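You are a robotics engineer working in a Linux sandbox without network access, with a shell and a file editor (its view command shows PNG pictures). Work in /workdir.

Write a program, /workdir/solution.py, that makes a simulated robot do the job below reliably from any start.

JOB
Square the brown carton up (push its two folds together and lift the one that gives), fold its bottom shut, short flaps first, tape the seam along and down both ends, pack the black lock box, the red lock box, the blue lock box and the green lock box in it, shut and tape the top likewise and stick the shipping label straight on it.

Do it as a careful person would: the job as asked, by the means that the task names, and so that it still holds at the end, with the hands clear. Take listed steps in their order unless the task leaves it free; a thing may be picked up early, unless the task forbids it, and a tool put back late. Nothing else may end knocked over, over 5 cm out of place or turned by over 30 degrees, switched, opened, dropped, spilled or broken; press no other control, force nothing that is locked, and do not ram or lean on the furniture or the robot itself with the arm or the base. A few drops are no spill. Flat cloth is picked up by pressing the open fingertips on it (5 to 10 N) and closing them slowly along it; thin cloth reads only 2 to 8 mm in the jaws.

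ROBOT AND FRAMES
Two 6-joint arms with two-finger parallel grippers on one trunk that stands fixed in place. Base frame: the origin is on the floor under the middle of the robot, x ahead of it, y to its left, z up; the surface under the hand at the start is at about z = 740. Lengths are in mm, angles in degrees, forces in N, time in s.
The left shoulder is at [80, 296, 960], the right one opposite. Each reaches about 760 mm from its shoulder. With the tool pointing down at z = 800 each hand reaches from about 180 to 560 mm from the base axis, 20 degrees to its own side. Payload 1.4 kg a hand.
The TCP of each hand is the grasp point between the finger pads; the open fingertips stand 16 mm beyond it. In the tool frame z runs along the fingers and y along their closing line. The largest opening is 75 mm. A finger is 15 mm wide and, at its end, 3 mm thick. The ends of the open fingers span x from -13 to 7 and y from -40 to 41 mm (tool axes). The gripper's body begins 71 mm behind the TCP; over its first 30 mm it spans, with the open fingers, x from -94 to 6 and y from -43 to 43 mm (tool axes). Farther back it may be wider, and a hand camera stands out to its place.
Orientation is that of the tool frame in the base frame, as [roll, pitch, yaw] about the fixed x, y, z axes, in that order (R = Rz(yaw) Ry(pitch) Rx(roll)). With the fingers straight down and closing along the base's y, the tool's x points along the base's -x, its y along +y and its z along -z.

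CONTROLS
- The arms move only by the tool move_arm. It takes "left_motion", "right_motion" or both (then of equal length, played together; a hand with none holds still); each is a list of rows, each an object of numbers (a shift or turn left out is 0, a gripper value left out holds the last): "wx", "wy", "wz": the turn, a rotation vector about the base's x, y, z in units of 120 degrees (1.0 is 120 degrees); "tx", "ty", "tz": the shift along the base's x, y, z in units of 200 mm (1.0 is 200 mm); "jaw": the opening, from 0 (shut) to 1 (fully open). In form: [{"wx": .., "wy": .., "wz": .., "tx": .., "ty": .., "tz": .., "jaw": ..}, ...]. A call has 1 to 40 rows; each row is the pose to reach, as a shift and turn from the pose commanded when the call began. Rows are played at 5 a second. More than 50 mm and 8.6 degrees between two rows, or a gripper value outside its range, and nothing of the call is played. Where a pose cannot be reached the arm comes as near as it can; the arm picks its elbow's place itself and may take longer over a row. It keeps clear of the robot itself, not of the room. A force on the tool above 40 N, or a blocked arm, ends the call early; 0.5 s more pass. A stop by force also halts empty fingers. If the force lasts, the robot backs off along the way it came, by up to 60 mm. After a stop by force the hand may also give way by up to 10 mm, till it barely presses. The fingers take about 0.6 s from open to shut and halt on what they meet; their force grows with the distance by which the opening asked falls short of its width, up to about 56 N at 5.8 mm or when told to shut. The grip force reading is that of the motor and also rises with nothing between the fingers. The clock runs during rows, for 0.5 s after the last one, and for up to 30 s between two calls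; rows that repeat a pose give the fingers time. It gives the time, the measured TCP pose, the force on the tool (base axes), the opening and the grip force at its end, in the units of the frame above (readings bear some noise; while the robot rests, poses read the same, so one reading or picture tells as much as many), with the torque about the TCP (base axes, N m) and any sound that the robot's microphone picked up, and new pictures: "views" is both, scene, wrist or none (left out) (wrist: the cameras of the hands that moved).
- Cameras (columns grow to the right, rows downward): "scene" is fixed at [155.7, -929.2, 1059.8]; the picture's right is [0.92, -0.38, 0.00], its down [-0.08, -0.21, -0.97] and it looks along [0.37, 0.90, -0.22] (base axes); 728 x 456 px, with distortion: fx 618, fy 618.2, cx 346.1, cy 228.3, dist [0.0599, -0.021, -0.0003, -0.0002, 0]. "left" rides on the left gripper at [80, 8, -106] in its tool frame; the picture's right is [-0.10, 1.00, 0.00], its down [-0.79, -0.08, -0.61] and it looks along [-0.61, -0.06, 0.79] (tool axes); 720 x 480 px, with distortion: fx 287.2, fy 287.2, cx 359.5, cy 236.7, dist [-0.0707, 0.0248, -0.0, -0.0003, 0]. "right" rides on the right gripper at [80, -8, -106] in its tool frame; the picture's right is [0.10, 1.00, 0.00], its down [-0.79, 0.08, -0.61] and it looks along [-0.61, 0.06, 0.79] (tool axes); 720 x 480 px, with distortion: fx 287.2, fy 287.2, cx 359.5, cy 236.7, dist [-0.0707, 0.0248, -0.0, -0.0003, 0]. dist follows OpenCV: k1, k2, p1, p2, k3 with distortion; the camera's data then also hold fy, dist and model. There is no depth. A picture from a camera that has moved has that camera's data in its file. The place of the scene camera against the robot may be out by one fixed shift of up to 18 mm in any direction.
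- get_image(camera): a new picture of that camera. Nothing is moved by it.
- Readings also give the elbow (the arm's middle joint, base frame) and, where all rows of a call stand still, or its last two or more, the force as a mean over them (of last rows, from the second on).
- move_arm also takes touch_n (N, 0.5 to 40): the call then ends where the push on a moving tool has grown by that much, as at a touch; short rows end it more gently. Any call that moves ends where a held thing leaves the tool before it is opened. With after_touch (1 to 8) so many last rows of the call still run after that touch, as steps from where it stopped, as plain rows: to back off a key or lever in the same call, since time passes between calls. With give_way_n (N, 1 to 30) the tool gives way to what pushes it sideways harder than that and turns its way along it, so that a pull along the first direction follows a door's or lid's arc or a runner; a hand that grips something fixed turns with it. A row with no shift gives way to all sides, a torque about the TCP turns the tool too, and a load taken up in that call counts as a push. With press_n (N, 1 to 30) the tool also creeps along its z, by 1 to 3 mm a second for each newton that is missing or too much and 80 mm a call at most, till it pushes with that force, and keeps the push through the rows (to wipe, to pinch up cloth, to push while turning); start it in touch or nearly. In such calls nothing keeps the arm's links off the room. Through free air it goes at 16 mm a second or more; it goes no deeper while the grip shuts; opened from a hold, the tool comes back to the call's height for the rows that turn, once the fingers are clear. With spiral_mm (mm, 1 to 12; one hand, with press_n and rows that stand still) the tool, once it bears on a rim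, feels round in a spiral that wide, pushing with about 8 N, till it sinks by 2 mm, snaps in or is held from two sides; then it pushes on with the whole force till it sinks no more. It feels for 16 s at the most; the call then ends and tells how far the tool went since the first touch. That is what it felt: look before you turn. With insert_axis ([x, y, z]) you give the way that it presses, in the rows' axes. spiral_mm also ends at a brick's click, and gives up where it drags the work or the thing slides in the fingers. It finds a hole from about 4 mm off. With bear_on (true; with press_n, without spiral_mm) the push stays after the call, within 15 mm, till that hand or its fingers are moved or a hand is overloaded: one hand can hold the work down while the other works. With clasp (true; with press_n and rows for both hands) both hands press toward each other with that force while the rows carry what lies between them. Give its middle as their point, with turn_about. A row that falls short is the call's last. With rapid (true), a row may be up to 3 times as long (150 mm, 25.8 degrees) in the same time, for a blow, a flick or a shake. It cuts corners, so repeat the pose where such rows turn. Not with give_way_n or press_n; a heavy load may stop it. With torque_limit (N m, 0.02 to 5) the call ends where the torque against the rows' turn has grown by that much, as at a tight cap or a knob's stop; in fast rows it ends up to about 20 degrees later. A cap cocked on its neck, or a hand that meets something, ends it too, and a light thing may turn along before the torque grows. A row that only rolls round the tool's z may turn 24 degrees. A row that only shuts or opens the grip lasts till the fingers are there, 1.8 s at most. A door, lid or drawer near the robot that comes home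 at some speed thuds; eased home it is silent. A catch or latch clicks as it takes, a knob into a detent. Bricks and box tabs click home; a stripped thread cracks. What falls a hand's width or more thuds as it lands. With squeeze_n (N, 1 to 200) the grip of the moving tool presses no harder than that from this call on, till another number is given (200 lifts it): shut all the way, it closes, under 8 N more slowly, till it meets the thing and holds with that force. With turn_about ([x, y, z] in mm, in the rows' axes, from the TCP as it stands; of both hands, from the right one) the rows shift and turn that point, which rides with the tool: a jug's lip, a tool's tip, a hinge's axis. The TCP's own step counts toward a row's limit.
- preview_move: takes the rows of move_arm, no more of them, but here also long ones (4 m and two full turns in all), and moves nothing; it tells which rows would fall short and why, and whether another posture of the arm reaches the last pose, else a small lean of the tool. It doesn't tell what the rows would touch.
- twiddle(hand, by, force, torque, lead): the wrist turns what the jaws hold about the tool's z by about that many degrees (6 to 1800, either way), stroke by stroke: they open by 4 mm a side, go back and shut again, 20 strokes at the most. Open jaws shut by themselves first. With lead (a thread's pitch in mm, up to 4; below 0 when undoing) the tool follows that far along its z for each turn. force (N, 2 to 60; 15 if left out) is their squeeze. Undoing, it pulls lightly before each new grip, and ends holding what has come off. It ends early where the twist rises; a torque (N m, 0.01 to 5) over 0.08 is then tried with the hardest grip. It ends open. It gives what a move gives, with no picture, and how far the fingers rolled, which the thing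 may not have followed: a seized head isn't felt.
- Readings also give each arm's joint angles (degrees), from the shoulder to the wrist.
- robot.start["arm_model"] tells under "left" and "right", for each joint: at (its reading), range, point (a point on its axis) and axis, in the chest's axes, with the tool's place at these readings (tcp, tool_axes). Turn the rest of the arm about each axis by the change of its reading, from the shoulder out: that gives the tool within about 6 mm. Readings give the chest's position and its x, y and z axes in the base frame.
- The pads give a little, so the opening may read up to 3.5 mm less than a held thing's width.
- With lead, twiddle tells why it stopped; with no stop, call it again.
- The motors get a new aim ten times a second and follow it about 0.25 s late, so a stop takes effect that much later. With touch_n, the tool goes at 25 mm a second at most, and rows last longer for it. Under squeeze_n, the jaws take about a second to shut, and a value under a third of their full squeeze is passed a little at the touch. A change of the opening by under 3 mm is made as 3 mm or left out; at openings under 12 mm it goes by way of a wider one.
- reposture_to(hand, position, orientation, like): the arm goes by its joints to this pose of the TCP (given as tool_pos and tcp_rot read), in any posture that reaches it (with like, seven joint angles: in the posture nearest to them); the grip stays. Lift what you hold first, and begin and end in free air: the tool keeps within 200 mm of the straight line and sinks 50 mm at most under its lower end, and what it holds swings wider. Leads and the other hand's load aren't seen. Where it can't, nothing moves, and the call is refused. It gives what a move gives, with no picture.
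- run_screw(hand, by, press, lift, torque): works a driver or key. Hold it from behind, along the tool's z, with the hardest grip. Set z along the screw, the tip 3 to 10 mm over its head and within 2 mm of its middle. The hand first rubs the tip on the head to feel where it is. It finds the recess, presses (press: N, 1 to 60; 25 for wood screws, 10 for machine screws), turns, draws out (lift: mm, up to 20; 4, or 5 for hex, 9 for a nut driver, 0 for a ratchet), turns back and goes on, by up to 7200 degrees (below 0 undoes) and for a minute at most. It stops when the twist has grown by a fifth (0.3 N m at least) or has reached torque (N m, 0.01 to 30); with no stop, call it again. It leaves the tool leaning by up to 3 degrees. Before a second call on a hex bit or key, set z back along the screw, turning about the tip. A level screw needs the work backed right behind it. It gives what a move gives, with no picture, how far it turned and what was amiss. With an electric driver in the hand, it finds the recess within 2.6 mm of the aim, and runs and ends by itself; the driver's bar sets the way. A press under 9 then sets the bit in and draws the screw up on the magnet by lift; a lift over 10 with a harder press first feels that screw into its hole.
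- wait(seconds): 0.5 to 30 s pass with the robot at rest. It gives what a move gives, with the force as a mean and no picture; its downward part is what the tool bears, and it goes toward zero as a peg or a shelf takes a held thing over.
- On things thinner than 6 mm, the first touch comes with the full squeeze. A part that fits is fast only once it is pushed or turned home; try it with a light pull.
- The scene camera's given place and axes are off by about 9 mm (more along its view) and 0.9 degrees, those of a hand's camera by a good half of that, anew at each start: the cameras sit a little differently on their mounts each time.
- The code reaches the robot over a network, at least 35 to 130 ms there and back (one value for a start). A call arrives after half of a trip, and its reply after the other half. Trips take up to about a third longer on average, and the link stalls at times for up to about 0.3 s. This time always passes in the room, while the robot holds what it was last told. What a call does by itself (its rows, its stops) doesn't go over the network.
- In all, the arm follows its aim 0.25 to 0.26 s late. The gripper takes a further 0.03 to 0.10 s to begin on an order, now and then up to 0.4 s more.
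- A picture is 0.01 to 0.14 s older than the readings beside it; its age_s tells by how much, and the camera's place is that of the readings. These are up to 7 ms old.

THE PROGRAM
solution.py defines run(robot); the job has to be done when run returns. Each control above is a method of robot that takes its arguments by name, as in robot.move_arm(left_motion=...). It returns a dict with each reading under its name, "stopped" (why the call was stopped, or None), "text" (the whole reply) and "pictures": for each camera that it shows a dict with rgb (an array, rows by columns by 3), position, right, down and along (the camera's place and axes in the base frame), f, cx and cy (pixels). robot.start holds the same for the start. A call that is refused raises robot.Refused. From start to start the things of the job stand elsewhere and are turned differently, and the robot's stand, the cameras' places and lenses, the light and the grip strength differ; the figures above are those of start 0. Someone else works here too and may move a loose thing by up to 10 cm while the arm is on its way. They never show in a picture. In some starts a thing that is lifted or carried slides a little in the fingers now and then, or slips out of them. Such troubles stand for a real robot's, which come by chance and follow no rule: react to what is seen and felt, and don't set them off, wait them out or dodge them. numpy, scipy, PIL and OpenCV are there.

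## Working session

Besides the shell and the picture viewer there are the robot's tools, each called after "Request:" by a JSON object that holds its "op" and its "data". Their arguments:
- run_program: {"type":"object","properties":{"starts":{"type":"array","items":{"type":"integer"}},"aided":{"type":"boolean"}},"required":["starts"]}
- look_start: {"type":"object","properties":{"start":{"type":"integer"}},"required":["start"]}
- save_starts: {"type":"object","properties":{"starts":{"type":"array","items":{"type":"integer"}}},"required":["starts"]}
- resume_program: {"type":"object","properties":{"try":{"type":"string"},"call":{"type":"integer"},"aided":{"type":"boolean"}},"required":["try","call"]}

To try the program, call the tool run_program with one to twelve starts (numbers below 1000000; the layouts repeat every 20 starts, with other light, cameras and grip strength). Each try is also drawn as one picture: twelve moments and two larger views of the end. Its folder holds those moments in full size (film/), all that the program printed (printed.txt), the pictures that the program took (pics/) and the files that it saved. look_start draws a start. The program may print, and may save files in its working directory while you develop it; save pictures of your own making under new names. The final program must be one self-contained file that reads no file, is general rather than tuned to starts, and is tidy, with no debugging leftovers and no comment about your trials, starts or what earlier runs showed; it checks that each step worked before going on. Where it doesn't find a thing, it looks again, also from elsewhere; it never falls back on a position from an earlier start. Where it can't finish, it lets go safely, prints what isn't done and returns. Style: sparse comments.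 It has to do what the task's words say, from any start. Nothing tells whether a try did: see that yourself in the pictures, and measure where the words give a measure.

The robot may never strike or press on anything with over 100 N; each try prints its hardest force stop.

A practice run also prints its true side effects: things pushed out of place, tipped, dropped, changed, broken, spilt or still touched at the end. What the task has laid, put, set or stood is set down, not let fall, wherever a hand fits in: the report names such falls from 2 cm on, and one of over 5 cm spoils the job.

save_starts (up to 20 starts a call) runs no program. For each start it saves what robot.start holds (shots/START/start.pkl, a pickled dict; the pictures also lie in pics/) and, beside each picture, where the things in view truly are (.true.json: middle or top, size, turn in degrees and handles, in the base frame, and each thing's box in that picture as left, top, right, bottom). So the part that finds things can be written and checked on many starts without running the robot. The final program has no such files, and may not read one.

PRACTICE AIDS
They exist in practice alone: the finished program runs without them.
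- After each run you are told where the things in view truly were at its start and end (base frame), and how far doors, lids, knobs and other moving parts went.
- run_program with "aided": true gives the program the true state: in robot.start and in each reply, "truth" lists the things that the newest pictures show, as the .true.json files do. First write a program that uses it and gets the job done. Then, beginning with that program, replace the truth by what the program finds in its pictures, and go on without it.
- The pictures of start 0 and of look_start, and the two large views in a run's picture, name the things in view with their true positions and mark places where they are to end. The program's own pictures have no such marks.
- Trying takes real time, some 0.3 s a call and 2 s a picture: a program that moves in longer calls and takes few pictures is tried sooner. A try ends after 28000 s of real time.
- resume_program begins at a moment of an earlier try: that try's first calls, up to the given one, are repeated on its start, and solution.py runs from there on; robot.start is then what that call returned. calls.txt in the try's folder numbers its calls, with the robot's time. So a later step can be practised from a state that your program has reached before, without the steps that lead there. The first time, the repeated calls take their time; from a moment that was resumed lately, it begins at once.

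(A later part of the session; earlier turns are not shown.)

View /workdir/v/m.png

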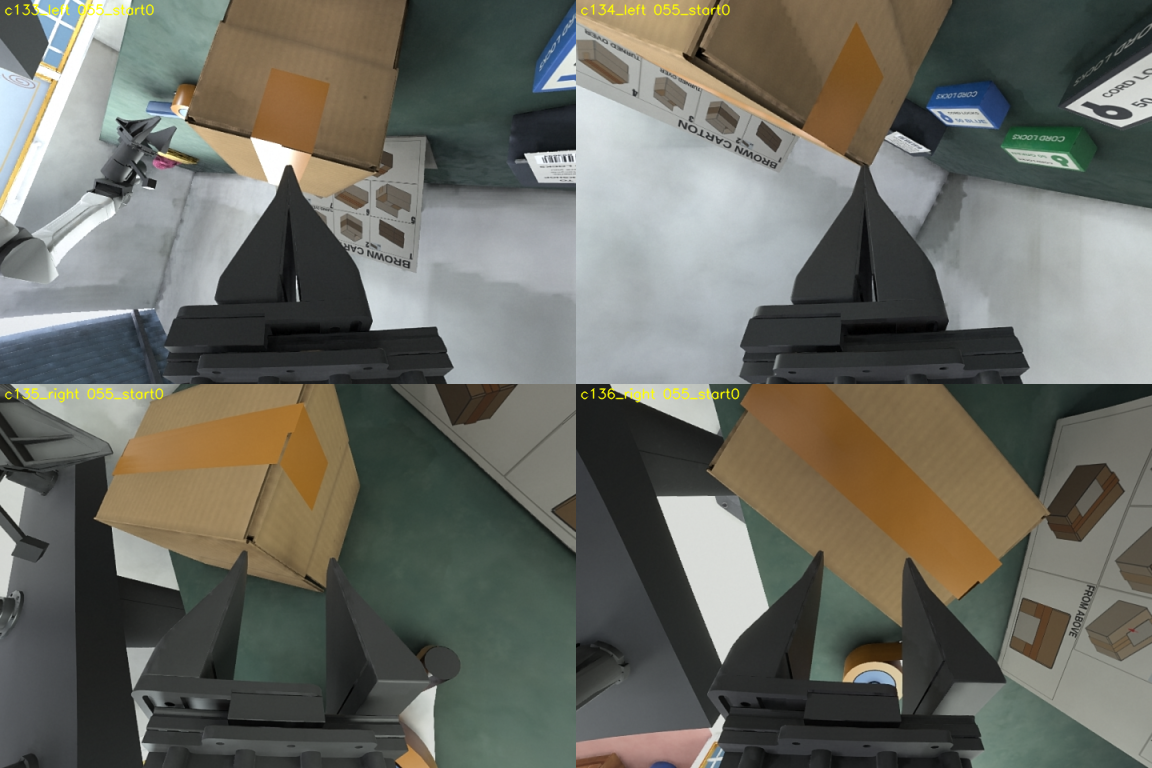

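```bash
cd /workdir; ls dev; wc -l dev/*.py; cat dev/core.py dev/space.py
```

```text
bound.pkl
build.sh
cal0.pkl
cal1.pkl
cal11.pkl
camerr.py
chk.py
chk2.py
core.py
core_old.py
dry.py
e1.py
e10.py
e11.py
e12.py
e13.py
e14.py
e15.py
e16.py
e17.py
e18.py
e19.py
e2.py
e20.py
e21.py
e22.py
e23.py
e24.py
e25.py
e26.py
e27.py
e28.py
e29.py
e3.py
e30.py
e4.py
e5.py
e6.py
e7.py
e8.py
e9.py
e_cal.py
fit1.py
fold.py
fold_old.py
fr.py
gun.py
job.py
job_clasp_old.py
kin0.py
kp.py
last.sh
lay.py
lg.py
lib.py
mont.py
motion.py
motion_old.py
o.sh
pick_cal.py
pv.py
pv2.py
pv3.py
r1.py
r2.py
r3.py
r4.py
r5.py
r6.py
r7.py
rig.py
rig0.py
scan.py
sfm.py
space.py
t_ik.py
t_sp.py
t_sp2.py
vision.py
    30 dev/camerr.py
    11 dev/chk.py
    17 dev/chk2.py
   189 dev/core.py
   166 dev/core_old.py
    41 dev/dry.py
    18 dev/e1.py
    12 dev/e10.py
    29 dev/e11.py
    28 dev/e12.py
    11 dev/e13.py
    24 dev/e14.py
    18 dev/e15.py
    21 dev/e16.py
    18 dev/e17.py
    22 dev/e18.py
    32 dev/e19.py
    26 dev/e2.py
    15 dev/e20.py
    25 dev/e21.py
    23 dev/e22.py
    15 dev/e23.py
    13 dev/e24.py
    25 dev/e25.py
    32 dev/e26.py
    21 dev/e27.py
    25 dev/e28.py
    15 dev/e29.py
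    19 dev/e3.py
    13 dev/e30.py
    25 dev/e4.py
    19 dev/e5.py
    36 dev/e6.py
    19 dev/e7.py
    27 dev/e8.py
    24 dev/e9.py
    26 dev/e_cal.py
    55 dev/fit1.py
   160 dev/fold.py
   160 dev/fold_old.py
    18 dev/fr.py
   118 dev/gun.py
   225 dev/job.py
    34 dev/job_clasp_old.py
    19 dev/kin0.py
    15 dev/kp.py
    23 dev/lay.py
     9 dev/lg.py
    67 dev/lib.py
    21 dev/mont.py
   245 dev/motion.py
   167 dev/motion_old.py
    11 dev/pick_cal.py
    13 dev/pv.py
    27 dev/pv2.py
    28 dev/pv3.py
    15 dev/r1.py
    22 dev/r2.py
    22 dev/r3.py
     9 dev/r4.py
    10 dev/r5.py
    23 dev/r6.py
    24 dev/r7.py
   156 dev/rig.py
   170 dev/rig0.py
    36 dev/scan.py
    84 dev/sfm.py
    50 dev/space.py
    23 dev/t_ik.py
    14 dev/t_sp.py
    22 dev/t_sp2.py
   193 dev/vision.py
  3418 total
import numpy as np
import cv2
from scipy.optimize import least_squares
from scipy.spatial.transform import Rotation

HANDS = ('left', 'right')
X, Y, Z = np.eye(3)
norm = np.linalg.norm


def unit(v):
    return np.asarray(v, float) / norm(v, axis=-1, keepdims=True)


def turn(axis, deg=None):
    v = np.asarray(axis, float) if deg is None else unit(axis) * np.asarray(deg, float)[..., None]
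    return Rotation.from_rotvec(v.reshape(-1, 3), degrees=True).as_matrix().reshape(v.shape + (3,))


def rotvec(R):
    return Rotation.from_matrix(R.reshape(-1, 3, 3)).as_rotvec(degrees=True).reshape(R.shape[:-1])


def pose(p=(0, 0, 0), R=np.eye(3)):
    p = np.asarray(p, float)
    T = np.zeros(np.broadcast_shapes(p.shape[:-1], R.shape[:-2]) + (4, 4))
    T[..., :3, :3], T[..., :3, 3], T[..., 3, 3] = R, p, 1
    return T


def inv(T):
    R = T[..., :3, :3].swapaxes(-1, -2)
    return pose(-(R @ T[..., :3, 3:])[..., 0], R)


def apply(T, pts):
    pts = np.asarray(pts, float)
    if T.ndim == 2:
        return pts @ T[:3, :3].T + T[:3, 3]
    return (T[..., :3, :3] @ pts[..., None])[..., 0] + T[..., :3, 3]


def shifted(T, d):
    return pose(T[..., :3, 3] + d, T[..., :3, :3])


def blend(A, B, a):
    a = np.asarray(a, float)[..., None]
    return pose(A[:3, 3] * (1 - a) + B[:3, 3] * a, turn(a * rotvec(B[:3, :3] @ A[:3, :3].T)) @ A[:3, :3])


def apart(A, B):
    cos = ((A[..., :3, :3] * B[..., :3, :3]).sum((-1, -2)) - 1) / 2
    return norm(A[..., :3, 3] - B[..., :3, 3], axis=-1), np.degrees(np.arccos(np.clip(cos, -1, 1)))


def axes(z, x=None, y=None):
    z = unit(z)
    if x is not None:
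        y = np.cross(z, x)
    x = unit(np.cross(y, z))
    return np.c_[x, np.cross(z, x), z]


def heading(deg):
    return np.array([np.cos(np.radians(deg)), np.sin(np.radians(deg)), 0.])


def bearing(v):
    return np.degrees(np.arctan2(v[1], v[0]))


def wrap(deg, period=360.):
    return (deg + period / 2) % period - period / 2


def combinations(*values):
    return [a.ravel() for a in np.meshgrid(*values, indexing='ij')]


DOWN = axes(-Z, x=-X)
LOW = np.array([-148., -88, 2, -88, 2, -118])
HIGH = np.array([173., 118, 175, 88, 178, 118])
SIDE = {'left': 1., 'right': -1.}
WRIST_TO_TCP = np.array([44., 0., 166.3])


def hinge(p, k, deg):
    T = np.zeros(np.shape(deg) + (4, 4))
    i, j = (k + 1) % 3, (k + 2) % 3
    T[..., i, i] = T[..., j, j] = np.cos(np.radians(deg))
    T[..., j, i] = np.sin(np.radians(deg))
    T[..., i, j] = -T[..., j, i]
    T[..., k, k], T[..., :3, 3], T[..., 3, 3] = 1, p, 1
    return T


FLANGE = pose(R=turn(Y, 90)) @ pose(WRIST_TO_TCP)


def chain(hand, q):
    """The frames of an arm's six links and of its tool."""
    s, q = SIDE[hand], np.moveaxis(q, -1, 0)
    out = [hinge([60, 300 * s, 960], 2, -s * q[0])]
    for joint in (([20, 0, 0], 1, q[1]), ([0, 0, 264], 1, q[2] - 90), ([245, 0, 60], 1, q[3]),
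                  ([74, 0, 0], 2, s * (q[4] - 90)), ([0, 0, 0], 0, -s * q[5])):
        out.append(out[-1] @ hinge(*joint))
    return out + [out[-1] @ FLANGE]


def fk(hand, q):
    return chain(hand, q)[-1]


def ik(hand, T):
    """Joint angles for a tool pose, and by how much (mm) the arm could still stretch."""
    s = SIDE[hand]
    x, y, z = np.moveaxis(apply(T, -WRIST_TO_TCP) - [60, 300 * s, 960], -1, 0)
    yaw = np.arctan2(y, x)
    L = hinge(0, 2, -np.degrees(yaw)) @ T
    side = np.arcsin(np.clip(L[..., 1, 2], -1, 1))
    pitch = np.arctan2(-L[..., 2, 2], L[..., 0, 2])
    roll = np.arctan2(L[..., 1, 0], L[..., 1, 1])
    r, z = np.hypot(x, y) - 20 - 74 * np.cos(pitch), z + 74 * np.sin(pitch)
    d, fore = np.hypot(r, z), np.hypot(245, 60)
    spare = 264 + fore - d
    d = np.clip(d, 20, 264 + fore)
    q1 = np.arctan2(r, z) - np.arccos(np.clip((264 ** 2 + d * d - fore ** 2) / (528 * d), -1, 1))
    q2 = np.arccos(np.clip((d * d - 264 ** 2 - fore ** 2) / (528 * fore), -1, 1)) + np.arctan2(60, 245)
    q = np.degrees(np.stack([-s * yaw, q1, q2, wrap(pitch - q1 - q2 + np.pi / 2, 2 * np.pi), np.pi / 2 + s * side, -s * roll], -1))
    return q, spare


LINK_MASSES = ((1, [0, 0, 132], 1.47), (2, [122, 0, 50], .98), (3, [50, 0, 20], .47), (4, [20, 0, 0], .4),
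               (5, [90, 0, 0], .5), (6, [80, 0, -106], .08))


def joint_axes(hand, frames):
    s = SIDE[hand]
    local = (-s * Z, Y, Y, Y, s * Z, -s * X)
    return np.stack([T[..., :3, :3] @ a for T, a in zip(frames, local)], -2), np.stack([T[..., :3, 3] for T in frames[:6]], -2)


def weight_torques(hand, q, load=None):
    frames = chain(hand, q)
    A, O = joint_axes(hand, frames)
    tau = 0
    for link, centre, mass in LINK_MASSES + ((load,) if load else ()):
        r = apply(frames[link], centre)[..., None, :] - O
        tau = tau + 9.81e-3 * mass * (A[..., 1] * r[..., 0] - A[..., 0] * r[..., 1]) * (np.arange(6) <= link)
    return tau


class ArmModel:
    """Maps motor readings to true poses: joint offsets (6), camera mount (6), joint give per N m (6), base (6)."""
    MEAN = np.array([0.] * 12 + [0, .05, .05, .5, .9, 1.] + [0, -.9, 0, 0, 0, 0])
    SPREAD = np.array([3, 2, 2, 4, 3, 6] + [.5] * 3 + [3.5] * 3 + [1e-3, .04, .08, .3, .4, .3] + [.5, .5, 1e-3] + [30.] * 3)

    def __init__(self, hand):
        self.hand = hand
        self.par = self.MEAN.copy()
        self.load = None

    def base(self):
        foot = pose([60, 300 * SIDE[self.hand], 960])
        return foot @ pose(self.par[21:], turn(self.par[18:21])) @ inv(foot)

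    def error(self, q):
        return self.par[:6] + self.par[12:18] * weight_torques(self.hand, q, self.load)

    def placed(self, q):
        return self.base() @ fk(self.hand, q + self.error(q))

    def true(self, read):
        return self.placed(ik(self.hand, read)[0])

    def joints(self, true):
        q = ik(self.hand, inv(self.base()) @ true)[0]
        return q - self.error(q - self.par[:6])

    def room(self, true):
        """Degrees left to the nearest joint limit; negative where the pose is out of reach."""
        q, spare = ik(self.hand, inv(self.base()) @ true)
        q = q - self.par[:6]
        return np.min([(q - LOW).min(-1), (HIGH - q).min(-1), np.where(spare < 0, spare - 8, 99), q[..., 2] - 22], 0)

    def camera(self, read, told):
        mount = inv(read) @ told
        return self.true(read) @ mount @ pose(self.par[9:12], turn(self.par[6:9]))


def finger_balls(width):
    rows = ((14, 2, 4.5, -4), (7, 2.5, 4, -11), (0, 3, 3.5, -17), (-10, 4.5, 2, -26), (-21, 6, .5, -35), (-39, 10, -3, -58), (-56, 12, -5, -88))
    return np.array([[x, s * (width / 2 + r), z, r] for z, r, a, b in rows for x in np.linspace(a, b, int((a - b) / (r + 9)) + 2) for s in (1, -1)])


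def hand_balls(hand, width):
    """Spheres (x, y, z, radius) that cover the gripper and its camera, in the tool frame."""
    rail = [[x, y, -76, 11] for x in np.linspace(-84, -4, 5) for y in (-33, -11, 11, 33)]
    motor = [[-44, 0, z, 30] for z in (-112, -138, -166)] + [[-84, 0, -96, 14]]
    camera = [[x, 4 * SIDE[hand], -118, 7] for x in (-5, 15, 35, 55)] + [[88, 8 * SIDE[hand], -116, 21]]
    return np.r_[finger_balls(width), rail, motor, camera]


LINK_BALLS = ((1, [[0, 0, z, 42] for z in (70, 135, 200, 264)]), (2, [[x, 0, 63, 41] for x in (50, 100, 150, 200, 240)]),
              (3, [[0, 0, 0, 42], [30, 0, 35, 39], [58, 0, 63, 39], [74, 0, 35, 30], [74, 0, 75, 30]]))


def balls(hand, T, on_tool):
    frames = chain(hand, ik(hand, T)[0])[:6] + [T]
    parts = [(frames[link][..., None, :, :], np.array(b, float)) for link, b in LINK_BALLS + ((6, on_tool),)]
    return np.concatenate([apply(F, b[:, :3]) for F, b in parts], -2), np.concatenate([b[:, 3] for F, b in parts])


def guarded(P, r):
    """The robot's own guard takes the links to be thicker than they are."""
    return P, r + 18 * (np.arange(len(r)) < 14)


def block(T, lo, hi):
    lo, hi = np.array(lo, float), np.array(hi, float)
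    return T @ pose((lo + hi) / 2), (hi - lo) / 2


def block_gap(P, r, frame, half):
    d = np.abs(apply(inv(frame), P)) - half
    return (norm(np.maximum(d, 0), axis=-1) + np.minimum(d.max(-1), 0) - r).min(-1)


def ball_gap(P, r, Q, s):
    d = (P * P).sum(-1)[..., None] + (Q * Q).sum(-1)[..., None, :] - 2 * P @ Q.swapaxes(-1, -2)
    return (np.sqrt(np.maximum(d, 0)) - r[:, None] - s).min((-1, -2))


FURNITURE = {'table': block(pose(), [-500, -1500, 0], [1500, 1500, TABLE]),
             'platform': block(pose(), [-200, -420, 0], [145, 420, 905]),
             'trunk': block(pose(), [-200, -200, 900], [30, 200, 1500]),
             'left foot': block(pose([60, 300, 900]), [-55, -55, 0], [55, 55, 100]),
             'right foot': block(pose([60, -300, 900]), [-55, -55, 0], [55, 55, 100])}
```

```bash
cd /workdir; cat dev/motion.py dev/vision.py
```

```text
STIFFNESS = np.array([80., 80, 80, 10, 10, 10])
STICTION = np.array([.25, .7, .6, .65, .6, .45])
TIP = np.array([-1.5, 0, 16.5])


class Failed(Exception):
    pass


class Stopped(Failed):
    pass


def facing(yaw=0, tilt=0, side=0, roll=0):
    """Tool axes: fingers down, tilted forward, swung to the left, rolled, and all that turned about the vertical."""
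    return turn(Z, yaw) @ turn(X, side) @ turn(-Y, tilt) @ DOWN @ turn(Z, roll)


def tip_at(p, R, point=TIP):
    return pose(p, R) @ pose(-np.asarray(point, float))


class Arm(ArmModel):
    """An arm's wanted joints, with the leads that make up for joint friction and for the force to be exerted."""

    def __init__(self, hand, read):
        super().__init__(hand)
        self.read = self.aim = read
        self.q = ik(hand, read)[0]
        self.lead, self.push, self.point = np.zeros(6), np.zeros(3), TIP
        self.width, self.held = 75., np.zeros((0, 4))

    @property
    def now(self):
        q = ik(self.hand, self.read)[0]
        return self.placed(q - self.par[12:18] * (self.lever(q) @ self.push))

    @property
    def goal(self):
        return self.placed(self.q)

    @property
    def tip(self):
        return apply(self.now, self.point)

    def balls(self, T, width=None):
        return balls(self.hand, T, np.r_[hand_balls(self.hand, self.width if width is None else width), self.held])

    def lever(self, q):
        frames = chain(self.hand, q)
        A, O = joint_axes(self.hand, frames)
        return np.cross(A, apply(frames[6], self.point) - O) / 1000

    def borne(self, q):
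        return weight_torques(self.hand, q) - weight_torques(self.hand, q, self.load) if self.load else 0

    def step(self, q, push):
        self.lead = np.clip(self.lead + 2 * (q - self.q), -.8 * STICTION, .8 * STICTION)
        self.q, self.push = q, push
        torque = self.lever(q) @ push
        ahead = np.degrees((torque + self.borne(q)) / STIFFNESS) + self.par[12:18] * torque
        return fk(self.hand, np.clip(q + self.lead + ahead, LOW, HIGH))

    def exerted(self):
        """The force on the surroundings, from how far the joints trail their aim."""
        q = ik(self.hand, self.read)[0]
        torque = STIFFNESS * np.radians(ik(self.hand, self.aim)[0] - q - self.lead) - self.borne(q)
        w = 1 / (STIFFNESS * np.radians(STICTION))
        return np.linalg.lstsq(self.lever(q) * w[:, None], torque * w, rcond=None)[0]

    def rest(self):
        self.aim, self.q = self.read, ik(self.hand, self.read)[0]
        self.lead, self.push = np.zeros(6), np.zeros(3)

    def within_reach(self, T):
        room = self.room(T)
        if room.min() < 0:
            raise Failed(f'the {self.hand} hand cannot reach {T[room.argmin(), :3, 3].round()}')
        return self.joints(T)


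class Body:
    """Both arms, moved in the true base frame."""

    def __init__(self, robot):
        self.robot, self.reply = robot, robot.start
        self.arms = {h: Arm(h, self.reading(h)) for h in HANDS}
        self.left, self.right = self.arms['left'], self.arms['right']
        self.blocks = dict(FURNITURE)

    def reading(self, h):
        return pose(self.reply[h + '_tool_pos'], Rotation.from_euler('xyz', self.reply[h + '_tcp_rot'], degrees=True).as_matrix())

    def take(self, reply):
        self.reply = reply
        for h, arm in self.arms.items():
            arm.read, arm.width = self.reading(h), reply[h + '_gripper_width']

    def view(self, h):
        arm = self.arms[h]
        view = View(self.reply['pictures'][h], h, arm.read, arm.width)
        view.T = arm.camera(view.read, view.told)
        return view

    def other(self, h):
        return self.right if h == 'left' else self.left

    def arm_gap(self, left, right, widths=(None, None)):
        """Room between the arms, both as they truly stand and as the robot's own guard reckons."""
        pairs = list(zip((self.left, self.right), (left, right), widths))
        true = [arm.balls(T, w) for arm, T, w in pairs]
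        read = [arm.balls(fk(arm.hand, arm.joints(T)), w) for arm, T, w in pairs]
        return np.minimum(ball_gap(*true[0], *true[1]), ball_gap(*guarded(*read[0]), *guarded(*read[1])) - 10)

    def clearance(self, h, T, skip=(), width=None, alone=False):
        P, r = self.arms[h].balls(T, width)
        gaps = [block_gap(P[..., 4:, :], r[4:], *b) for name, b in self.blocks.items() if not name.startswith(skip)]
        gaps.append(ball_gap(P[..., :4, :], r[:4], P[..., 9:, :], r[9:]) + 10)
        if not alone:
            gaps.append(ball_gap(*guarded(P, r), *guarded(*self.other(h).balls(self.other(h).goal))) - 15)
        return np.min(gaps, 0)

    def play(self, paths, jaw=None, push=None, hold=0, views=None, **options):
        n = max(len(p) for p in paths.values())
        aims = {}
        for h, path in paths.items():
            arm = self.arms[h]
            before, after = arm.push, np.asarray((push or {}).get(h, arm.push), float)
            aims[h] = [arm.step(path[min(i, len(path) - 1)], before + (after - before) * min(1, (i + 1) / n)) for i in range(n + hold)]
        rows, last = [], {h: self.arms[h].aim for h in paths}
        for i in range(n + hold):
            parts = int(max(max(np.array(apart(last[h], aims[h][i])) / [49, 8.4]) for h in paths)) + 1
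            rows += [{h: blend(last[h], aims[h][i], (k + 1) / parts) for h in paths} for k in range(parts)]
            last = rows[-1]
        for k in range(0, len(rows), 40):
            args = dict(options, views=views) if views and k + 40 >= len(rows) else dict(options)
            for h in paths:
                arm, args[h + '_motion'] = self.arms[h], []
                A = arm.aim
                for row in rows[k:k + 40]:
                    arm.aim = T = row[h]
                    v = np.r_[rotvec(T[:3, :3] @ A[:3, :3].T) / 120, (T[:3, 3] - A[:3, 3]) / 200]
                    args[h + '_motion'].append(dict(zip(('wx', 'wy', 'wz', 'tx', 'ty', 'tz'), map(float, v))))
                    if h in (jaw or {}):
                        args[h + '_motion'][-1]['jaw'] = float(np.clip(jaw[h] / 75, 0, 1))
            self.take(self.robot.move_arm(**args))
            if self.reply['stopped'] or any('out of reach' in key for key in self.reply):
                for h in paths:
                    self.arms[h].rest()
                raise Stopped(self.reply['stopped'] or 'an arm fell short of its aim')

    def go(self, left=None, right=None, speed=150., spin=38., rows=1, **options):
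        """Straight moves through the given poses; two hands keep step with each other."""
        goals = {h: np.concatenate([[self.arms[h].goal], np.reshape(g, (-1, 4, 4))]) for h, g in zip(HANDS, (left, right)) if g is not None}
        steps = [apart(g[:-1], g[1:]) for g in goals.values()]
        times = np.r_[0, np.cumsum(np.max([np.maximum(d / speed, a / spin) for d, a in steps], 0) + 1e-4)]
        at = np.interp(np.linspace(0, times[-1], max(int(5 * times[-1]) + 1, rows) + 1)[1:], times, np.arange(len(times)))
        index = np.minimum(at.astype(int), len(times) - 2)
        return self.play({h: self.arms[h].within_reach(np.array([blend(g[i], g[i + 1], a - i) for i, a in zip(index, at)]))
                          for h, g in goals.items()}, **options)

    def stay(self, *hands, **options):
        return self.play({h: [self.arms[h].q] for h in hands}, **options)

    def above(self, h, height):
        """The hand's pose raised, and leant as far as its reach demands."""
        arm = self.arms[h]
        out = np.cross(unit((arm.goal[:3, 3] - [60, 300 * SIDE[h], 0]) * [1, 1, 0]), Z)
        T = pose(arm.goal[:3, 3] + height * Z, turn(out, np.arange(0, 31, 3)) @ arm.goal[:3, :3])
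        return T[np.argmax(np.minimum(arm.room(T), 3))]

    def between(self, h, a, b, speed=230., spin=40.):
        T = fk(h, np.linspace(a, b, 11))
        d, turned = apart(T[:-1], T[1:])
        return np.linspace(a, b, int(50 * max(d.max() / speed, turned.max() / spin)) + 2)[1:]

    def route(self, h, goal, skip=(), width=None):
        for margin in (22, 12, 5):
            path = self.search(h, goal, skip, width, margin)
            if path is not None:
                return path
        raise Failed(f'no free way for the {h} hand to {goal[:3, 3].round()}')

    def search(self, h, goal, skip, width, margin):
        """The shortest free way in joint space over at most two out of many random stops."""
        arm, rng = self.arms[h], np.random.default_rng(margin)
        ends = np.array([arm.goal, goal])
        a, b = arm.q, arm.within_reach(ends[1:])[0]
        clear = lambda q: self.clearance(h, arm.placed(q), skip, width)
        need = min(margin, clear(np.array([a, b])).min() - 3)
        if clear(self.between(h, a, b, 80, 20)).min() >= need:
            return self.between(h, a, b)

        def passable(A, B):
            A, B = np.broadcast_arrays(A, B)
            ok = np.ones(len(A), bool)
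            for t in (8, 1, 15, 4, 12, 2, 6, 10, 14, 3, 5, 7, 9, 11, 13):
                if ok.any():
                    ok[ok] = clear(A[ok] + (B - A)[ok] * t / 16) >= need
            return ok

        T = blend(*ends, np.clip(rng.uniform(-.6, 1.6, 240), 0, 1))
        shift = rng.uniform(0, 160, (240, 1)) * Z - rng.uniform(0, 70, (240, 1)) * T[:, :3, 2] + rng.normal(0, 35, (240, 3))
        T = pose(T[:, :3, 3] + shift, turn(rng.normal(0, 8, (240, 3))) @ T[:, :3, :3])
        loose = a + (b - a) * rng.random((120, 1)) + rng.normal(0, 1, (120, 6)) * rng.uniform(5, 35, (120, 1))
        stops = np.r_[arm.joints(T[arm.room(T) > 0]), loose[((loose > LOW + 5) & (loose < HIGH - 8)).all(1) & (loose[:, 2] > 25)]]
        stops = stops[clear(stops) > need]
        A, B = np.r_[[a], stops[passable(a, stops)]], np.r_[[b], stops[passable(b, stops)]]
        far = lambda d: norm(d * [2, 2, 1.5, 1, 1, .7], axis=-1)
        order = np.argsort((far(A - a)[:, None] + far(A[:, None] - B) + far(B - b)).ravel())
        for part in (order[:80], order[80:1600:12], rng.permutation(order)[:200]):
            i, j = np.divmod(part, len(B))
            ok = passable(A[i], B[j])
            for p, q in zip(A[i[ok]], B[j[ok]]):
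                legs = [leg for leg in ((a, p), (p, q), (q, b)) if far(leg[0] - leg[1]) > 0]
                if all(clear(self.between(h, *leg, 80, 20)).min() >= need - 2 for leg in legs):
                    return np.concatenate([self.between(h, *leg) for leg in legs])
        return None

    def travel(self, left=None, right=None, skip=(), **options):
        """Free moves round all known things; both hands at once where their ways stay apart."""
        goals = {h: g for h, g in zip(HANDS, (left, right)) if g is not None}
        widths = {h: max(self.arms[h].width, options.get('jaw', {}).get(h, 0)) for h in goals}
        if len(goals) == 1:
            return self.play({h: self.route(h, g, skip, widths[h]) for h, g in goals.items()}, **options)
        first = max(HANDS, key=lambda h: self.clearance(h, goals[h], skip))
        second, arm = self.other(first).hand, self.arms[first]
        paths, q = {first: self.route(first, goals[first], skip, widths[first])}, arm.q
        try:
            arm.q = paths[first][-1]
            paths[second] = self.route(second, goals[second], skip, widths[second])
        finally:
            arm.q = q
        for delay in range(0, len(paths[first]) + 4, 4):
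            both = {first: paths[first], second: np.r_[np.tile(self.arms[second].q, (delay, 1)), paths[second]]}
            rows = np.arange(max(map(len, both.values())))
            gap = self.arm_gap(*[self.arms[h].placed(both[h][np.minimum(rows, len(both[h]) - 1)]) for h in HANDS])
            if gap.min() >= min(25, gap[0], gap[-1]) - 2:
                break
        return self.play(both, **options)

    def park(self, *hands, **options):
        self.travel(**{h: pose([240, 330 * SIDE[h], 990], facing(0, 15)) for h in hands}, **options)


TABLE = 740.


def finger_hulls(width):
    out = []
    for s in (1, -1):
        y = s * width / 2
        out.append(np.array([[x, y + s * t, z] for x, t, z in (
            (5, 0, 17), (-8, 0, 17), (5, 3, 17), (-8, 3, 17), (8, 0, -66), (8, 29, -66), (-60, 0, -60), (-60, 29, -60))]))
    return out


class View:
    """One picture with its camera's pose in the base frame."""

    def __init__(self, pic, hand=None, read=None, width=75.):
        U, _, Vt = np.linalg.svd(np.c_[pic['right'], pic['down'], pic['along']])
        self.told = pose(pic['position'], U @ Vt)
        self.T = self.told
        self.rgb = np.ascontiguousarray(pic['rgb'][..., :3])
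        self.f = np.array([pic['f'], pic.get('fy', pic['f'])])
        self.c = np.array([pic['cx'], pic['cy']])
        self.dist = np.array(pic.get('dist', [0] * 5), float)
        self.hand, self.read = hand, read
        self.free = np.full(self.rgb.shape[:2], 255, np.uint8)
        if hand:
            self.hide(read, finger_hulls(width), 7)
            self.free[355:] = 0

    def hide(self, T, hulls, margin=0):
        for pts in hulls:
            P = apply(T, pts)
            a = np.linspace(0, 1, 9)[:, None, None, None]
            u = self.project((P[:, None] * a + P[None] * (1 - a)).reshape(-1, 3))
            u = u[u[:, 0] > -5e3]
            if len(u) > 2:
                hull = cv2.convexHull(u.astype(np.int32))
                cv2.fillConvexPoly(self.free, hull, 0)
                if margin:
                    cv2.polylines(self.free, [hull], True, 0, 2 * margin)

    def project(self, P):
        Q = (np.asarray(P, float) - self.T[:3, 3]) @ self.T[:3, :3]
        x = Q[..., :2] / np.maximum(Q[..., 2:], 1)
        r2 = (x * x).sum(-1, keepdims=True)
        k = self.dist
        u = x * (1 + r2 * (k[0] + r2 * k[1])) * self.f + self.c
        u[(r2[..., 0] > (5 if self.hand else 1.3)) | (Q[..., 2] < 10)] = -1e4
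        return u

    def rays(self, u):
        K = np.array([[self.f[0], 0, self.c[0]], [0, self.f[1], self.c[1]], [0, 0, 1]])
        x = cv2.undistortPointsIter(np.asarray(u, float).reshape(-1, 1, 2), K, self.dist, None, None, (3, 30, 1e-6))[:, 0]
        return np.c_[x, np.ones(len(x))] @ self.T[:3, :3].T

    def on_level(self, u, z):
        d = self.rays(u)
        return self.T[:3, 3] + d * (z - self.T[2, 3]) / np.minimum(d[:, 2:], -1e-3)

    def sample(self, P, image=None):
        u = self.project(P).astype(np.float32)
        shape = u.shape[:-1]
        u = u.reshape(-1, shape[-1], 2)
        val = cv2.remap(self.rgb if image is None else image, u, None, cv2.INTER_LINEAR)
        return val.reshape(shape + val.shape[2:]), cv2.remap(self.free, u, None, cv2.INTER_NEAREST).reshape(shape) > 0


def level_grid(z, step, lo=(50, -700), hi=(950, 560)):
    x, y = np.meshgrid(np.arange(lo[0], hi[0], step), np.arange(hi[1], lo[1], -step))
    return np.dstack([x, y, np.full(x.shape, z)]).astype(float)


def features(view, grid, sift):
    grey, seen = view.sample(grid, cv2.cvtColor(view.rgb, cv2.COLOR_RGB2GRAY))
    grey = (255 * (grey / 255.) ** .7).astype(np.uint8)
    keys, desc = sift.detectAndCompute(grey, cv2.erode(seen.astype(np.uint8), np.ones((11, 11))))
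    if len(keys) < 10:
        return None
    pt = np.array([k.pt for k in keys]) - .25
    P = grid[0, 0] + pt[:, :1] * (grid[0, 1] - grid[0, 0]) + pt[:, 1:] * (grid[1, 0] - grid[0, 0])
    Q = apply(inv(view.T), P)
    return P, Q[:, :2] / Q[:, 2:], desc


def feature_tracks(views):
    grid, sift, matcher = level_grid(765, 1.), cv2.SIFT_create(1200, contrastThreshold=.015), cv2.BFMatcher()
    found = [features(v, grid, sift) for v in views]
    group = {}
    for i, a in enumerate(found):
        for j, b in enumerate(found[:i]):
            if a is None or b is None:
                continue
            pairs = np.array([(m.queryIdx, m.trainIdx) for m, n in matcher.knnMatch(a[2], b[2], 2)
                              if m.distance < .72 * n.distance], int).reshape(-1, 2)
            pairs = pairs[np.linalg.norm(a[0][pairs[:, 0]] - b[0][pairs[:, 1]], axis=1) < 160]
            if len(pairs) < 12:
                continue
            good = cv2.findEssentialMat(a[1][pairs[:, 0]], b[1][pairs[:, 1]], np.eye(3), cv2.RANSAC, .999, .003)[1]
            if good is None or good.sum() < 10:
                continue
            for m, n in pairs[good.ravel() > 0]:
                both = group.get((i, m), {(i, m)}) | group.get((j, n), {(j, n)})
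                if len({k for k, _ in both}) == len(both):
                    group.update({k: both for k in both})
    tracks = [sorted(t) for k, t in group.items() if k == min(t) and len(t) >= 3]
    cam = np.array([i for t in tracks for i, _ in t], int)
    point = np.array([n for n, t in enumerate(tracks) for _ in t], int)
    seen = np.array([found[i][1][k] for t in tracks for i, k in t])
    return cam, point, seen, np.array([np.mean([found[i][0][k] for i, k in t], 0) for t in tracks])


def known_levels(P, usable):
    """Heights of the points that lie on the box tops or the label, NaN for the others."""
    levels = np.array([TABLE + 36, TABLE + 75.3])
    slopes = np.radians(np.arange(-2.4, 2.5, .2))
    best = (-1, None)
    for a in slopes:
        for b in slopes:
            z = P[:, 2] - a * (P[:, 0] - 450) - b * (P[:, 1] - 100)
            off = np.abs(z[None, :, None] - np.arange(-20, 20, .7)[:, None, None] - levels)
            score = (np.exp(-off.min(2) ** 2 / 3) * usable).sum(1)
            if score.max() > best[0]:
                best = (score.max(), off[score.argmax()])
    return np.where(usable & (best[1].min(1) < 2.5), levels[best[1].argmin(1)], np.nan)


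def calibrate(views, arms):
    """Bundle adjustment of the hand pictures, with the cameras tied to the arm models."""
    cam, point, seen, P = feature_tracks(views)
    if len(P) < 60:
        return None
    n, m, k = len(views), len(P), len(ArmModel.MEAN)
    slack = np.zeros((n, 6))
    spread = np.r_[ArmModel.SPREAD, ArmModel.SPREAD, np.tile([.12] * 3 + [.6] * 3, n)]
    level = np.full(m, np.nan)
    M, G, drift = np.c_[np.zeros((6 * n, 2 * k)), np.eye(6 * n)], np.zeros((n, 3, 2 * k + 6 * n)), np.zeros((n, 3))
    share = np.array([[v.hand == h for v in views] for h in HANDS], float)
    share /= share.sum(1, keepdims=True)
    for it in range(40):
        for i, v in enumerate(views):
            arm = arms[v.hand]
            T, tip = arm.camera(v.read, v.told), arm.true(v.read)[:3, 3]
            drift[i] = tip - v.read[:3, 3]
            for j in range(k if it % 10 == 0 else 0):
                arm.par[j] += .01
                B, column = arm.camera(v.read, v.told), HANDS.index(v.hand) * k + j
                G[i, :, column] = 100 * (arm.true(v.read)[:3, 3] - tip)
                arm.par[j] -= .01
                M[6 * i:6 * i + 6, column] = 100 * np.r_[rotvec(B[:3, :3] @ T[:3, :3].T), B[:3, 3] - T[:3, 3]]
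            v.T = pose(T[:3, 3] + slack[i, 3:], turn(slack[i, :3]) @ T[:3, :3])
        T = np.array([v.T for v in views])[cam]
        D = P[point] - T[:, :3, 3]
        Q = np.einsum('nij,ni->nj', T[:, :3, :3], D)
        Q[:, 2] = np.maximum(Q[:, 2], 30)
        r = 287 * (Q[:, :2] / Q[:, 2:] - seen)
        w = 6 / (1 + (r * r).sum(1) / max(.5, 25 * .8 ** it) ** 2)
        Jq = np.zeros((len(r), 2, 3))
        Jq[:, 0, 0] = Jq[:, 1, 1] = 287 / Q[:, 2]
        Jq[:, :, 2] = -287 * Q[:, :2] / Q[:, 2:] ** 2
        Jp = Jq @ T[:, :3, :3].transpose(0, 2, 1)
        Jc = np.concatenate([np.radians(np.cross(Jp, D[:, None])), -Jp], 2)
        Wc, Wp = (w[:, None, None] * J.transpose(0, 2, 1) for J in (Jc, Jp))
        U, V, W = np.zeros((n, 6, n, 6)), np.tile(np.eye(3) * 1e-4, (m, 1, 1)), np.zeros((n, 6, m, 3))
        gc, gp = np.zeros((n, 6)), np.zeros((m, 3))
        np.add.at(U, (cam, slice(None), cam), Wc @ Jc)
        np.add.at(V, point, Wp @ Jp)
        W[cam, :, point] = Wc @ Jp
        np.add.at(gc, cam, (Wc @ r[..., None])[..., 0])
        np.add.at(gp, point, (Wp @ r[..., None])[..., 0])
        sound = np.bincount(point, np.linalg.norm(r, axis=1) < 1.2, m) >= 3
        if it == 26:
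            level = known_levels(P, sound)
        dz = np.nan_to_num(P[:, 2] - level)
        wz = np.isfinite(level) / (1 + dz ** 2 / max(1, 15 * .6 ** (it - 26)) ** 2)
        V[:, 2, 2] += wz
        gp[:, 2] += wz * dz
        V, W = np.linalg.inv(V), W.reshape(6 * n, m, 3)
        WV = np.einsum('apj,pjk->apk', W, V).reshape(6 * n, -1)
        W = W.reshape(6 * n, -1)
        H = M.T @ (U.reshape(6 * n, -1) - WV @ W.T) @ M + np.diag(spread ** -2)
        mean = np.einsum('hn,nij->hij', share, G).reshape(6, -1) / 5
        H += mean.T @ mean
        off = np.concatenate([arms[h].par - ArmModel.MEAN for h in HANDS] + [slack.ravel()])
        step = -np.linalg.solve(H, M.T @ (gc.ravel() - WV @ gp.ravel()) + off / spread ** 2 + mean.T @ (share @ drift).ravel() / 5)
        P = P - np.einsum('pjk,pk->pj', V, gp + (W.T @ M @ step).reshape(m, 3))
        for i, h in enumerate(HANDS):
            arms[h].par += step[i * k:i * k + k]
        slack += step[2 * k:].reshape(n, 6)
    good = np.linalg.norm(r, axis=1) < 1.2
    return {'points': P[sound], 'levelled': np.isfinite(level).sum(), 'per view': np.bincount(cam, good, n), 'fit': good.mean(),
            'doubt': np.sqrt(np.diag(np.linalg.inv(H)))[:2 * k].reshape(2, k), 'slack': slack}
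```

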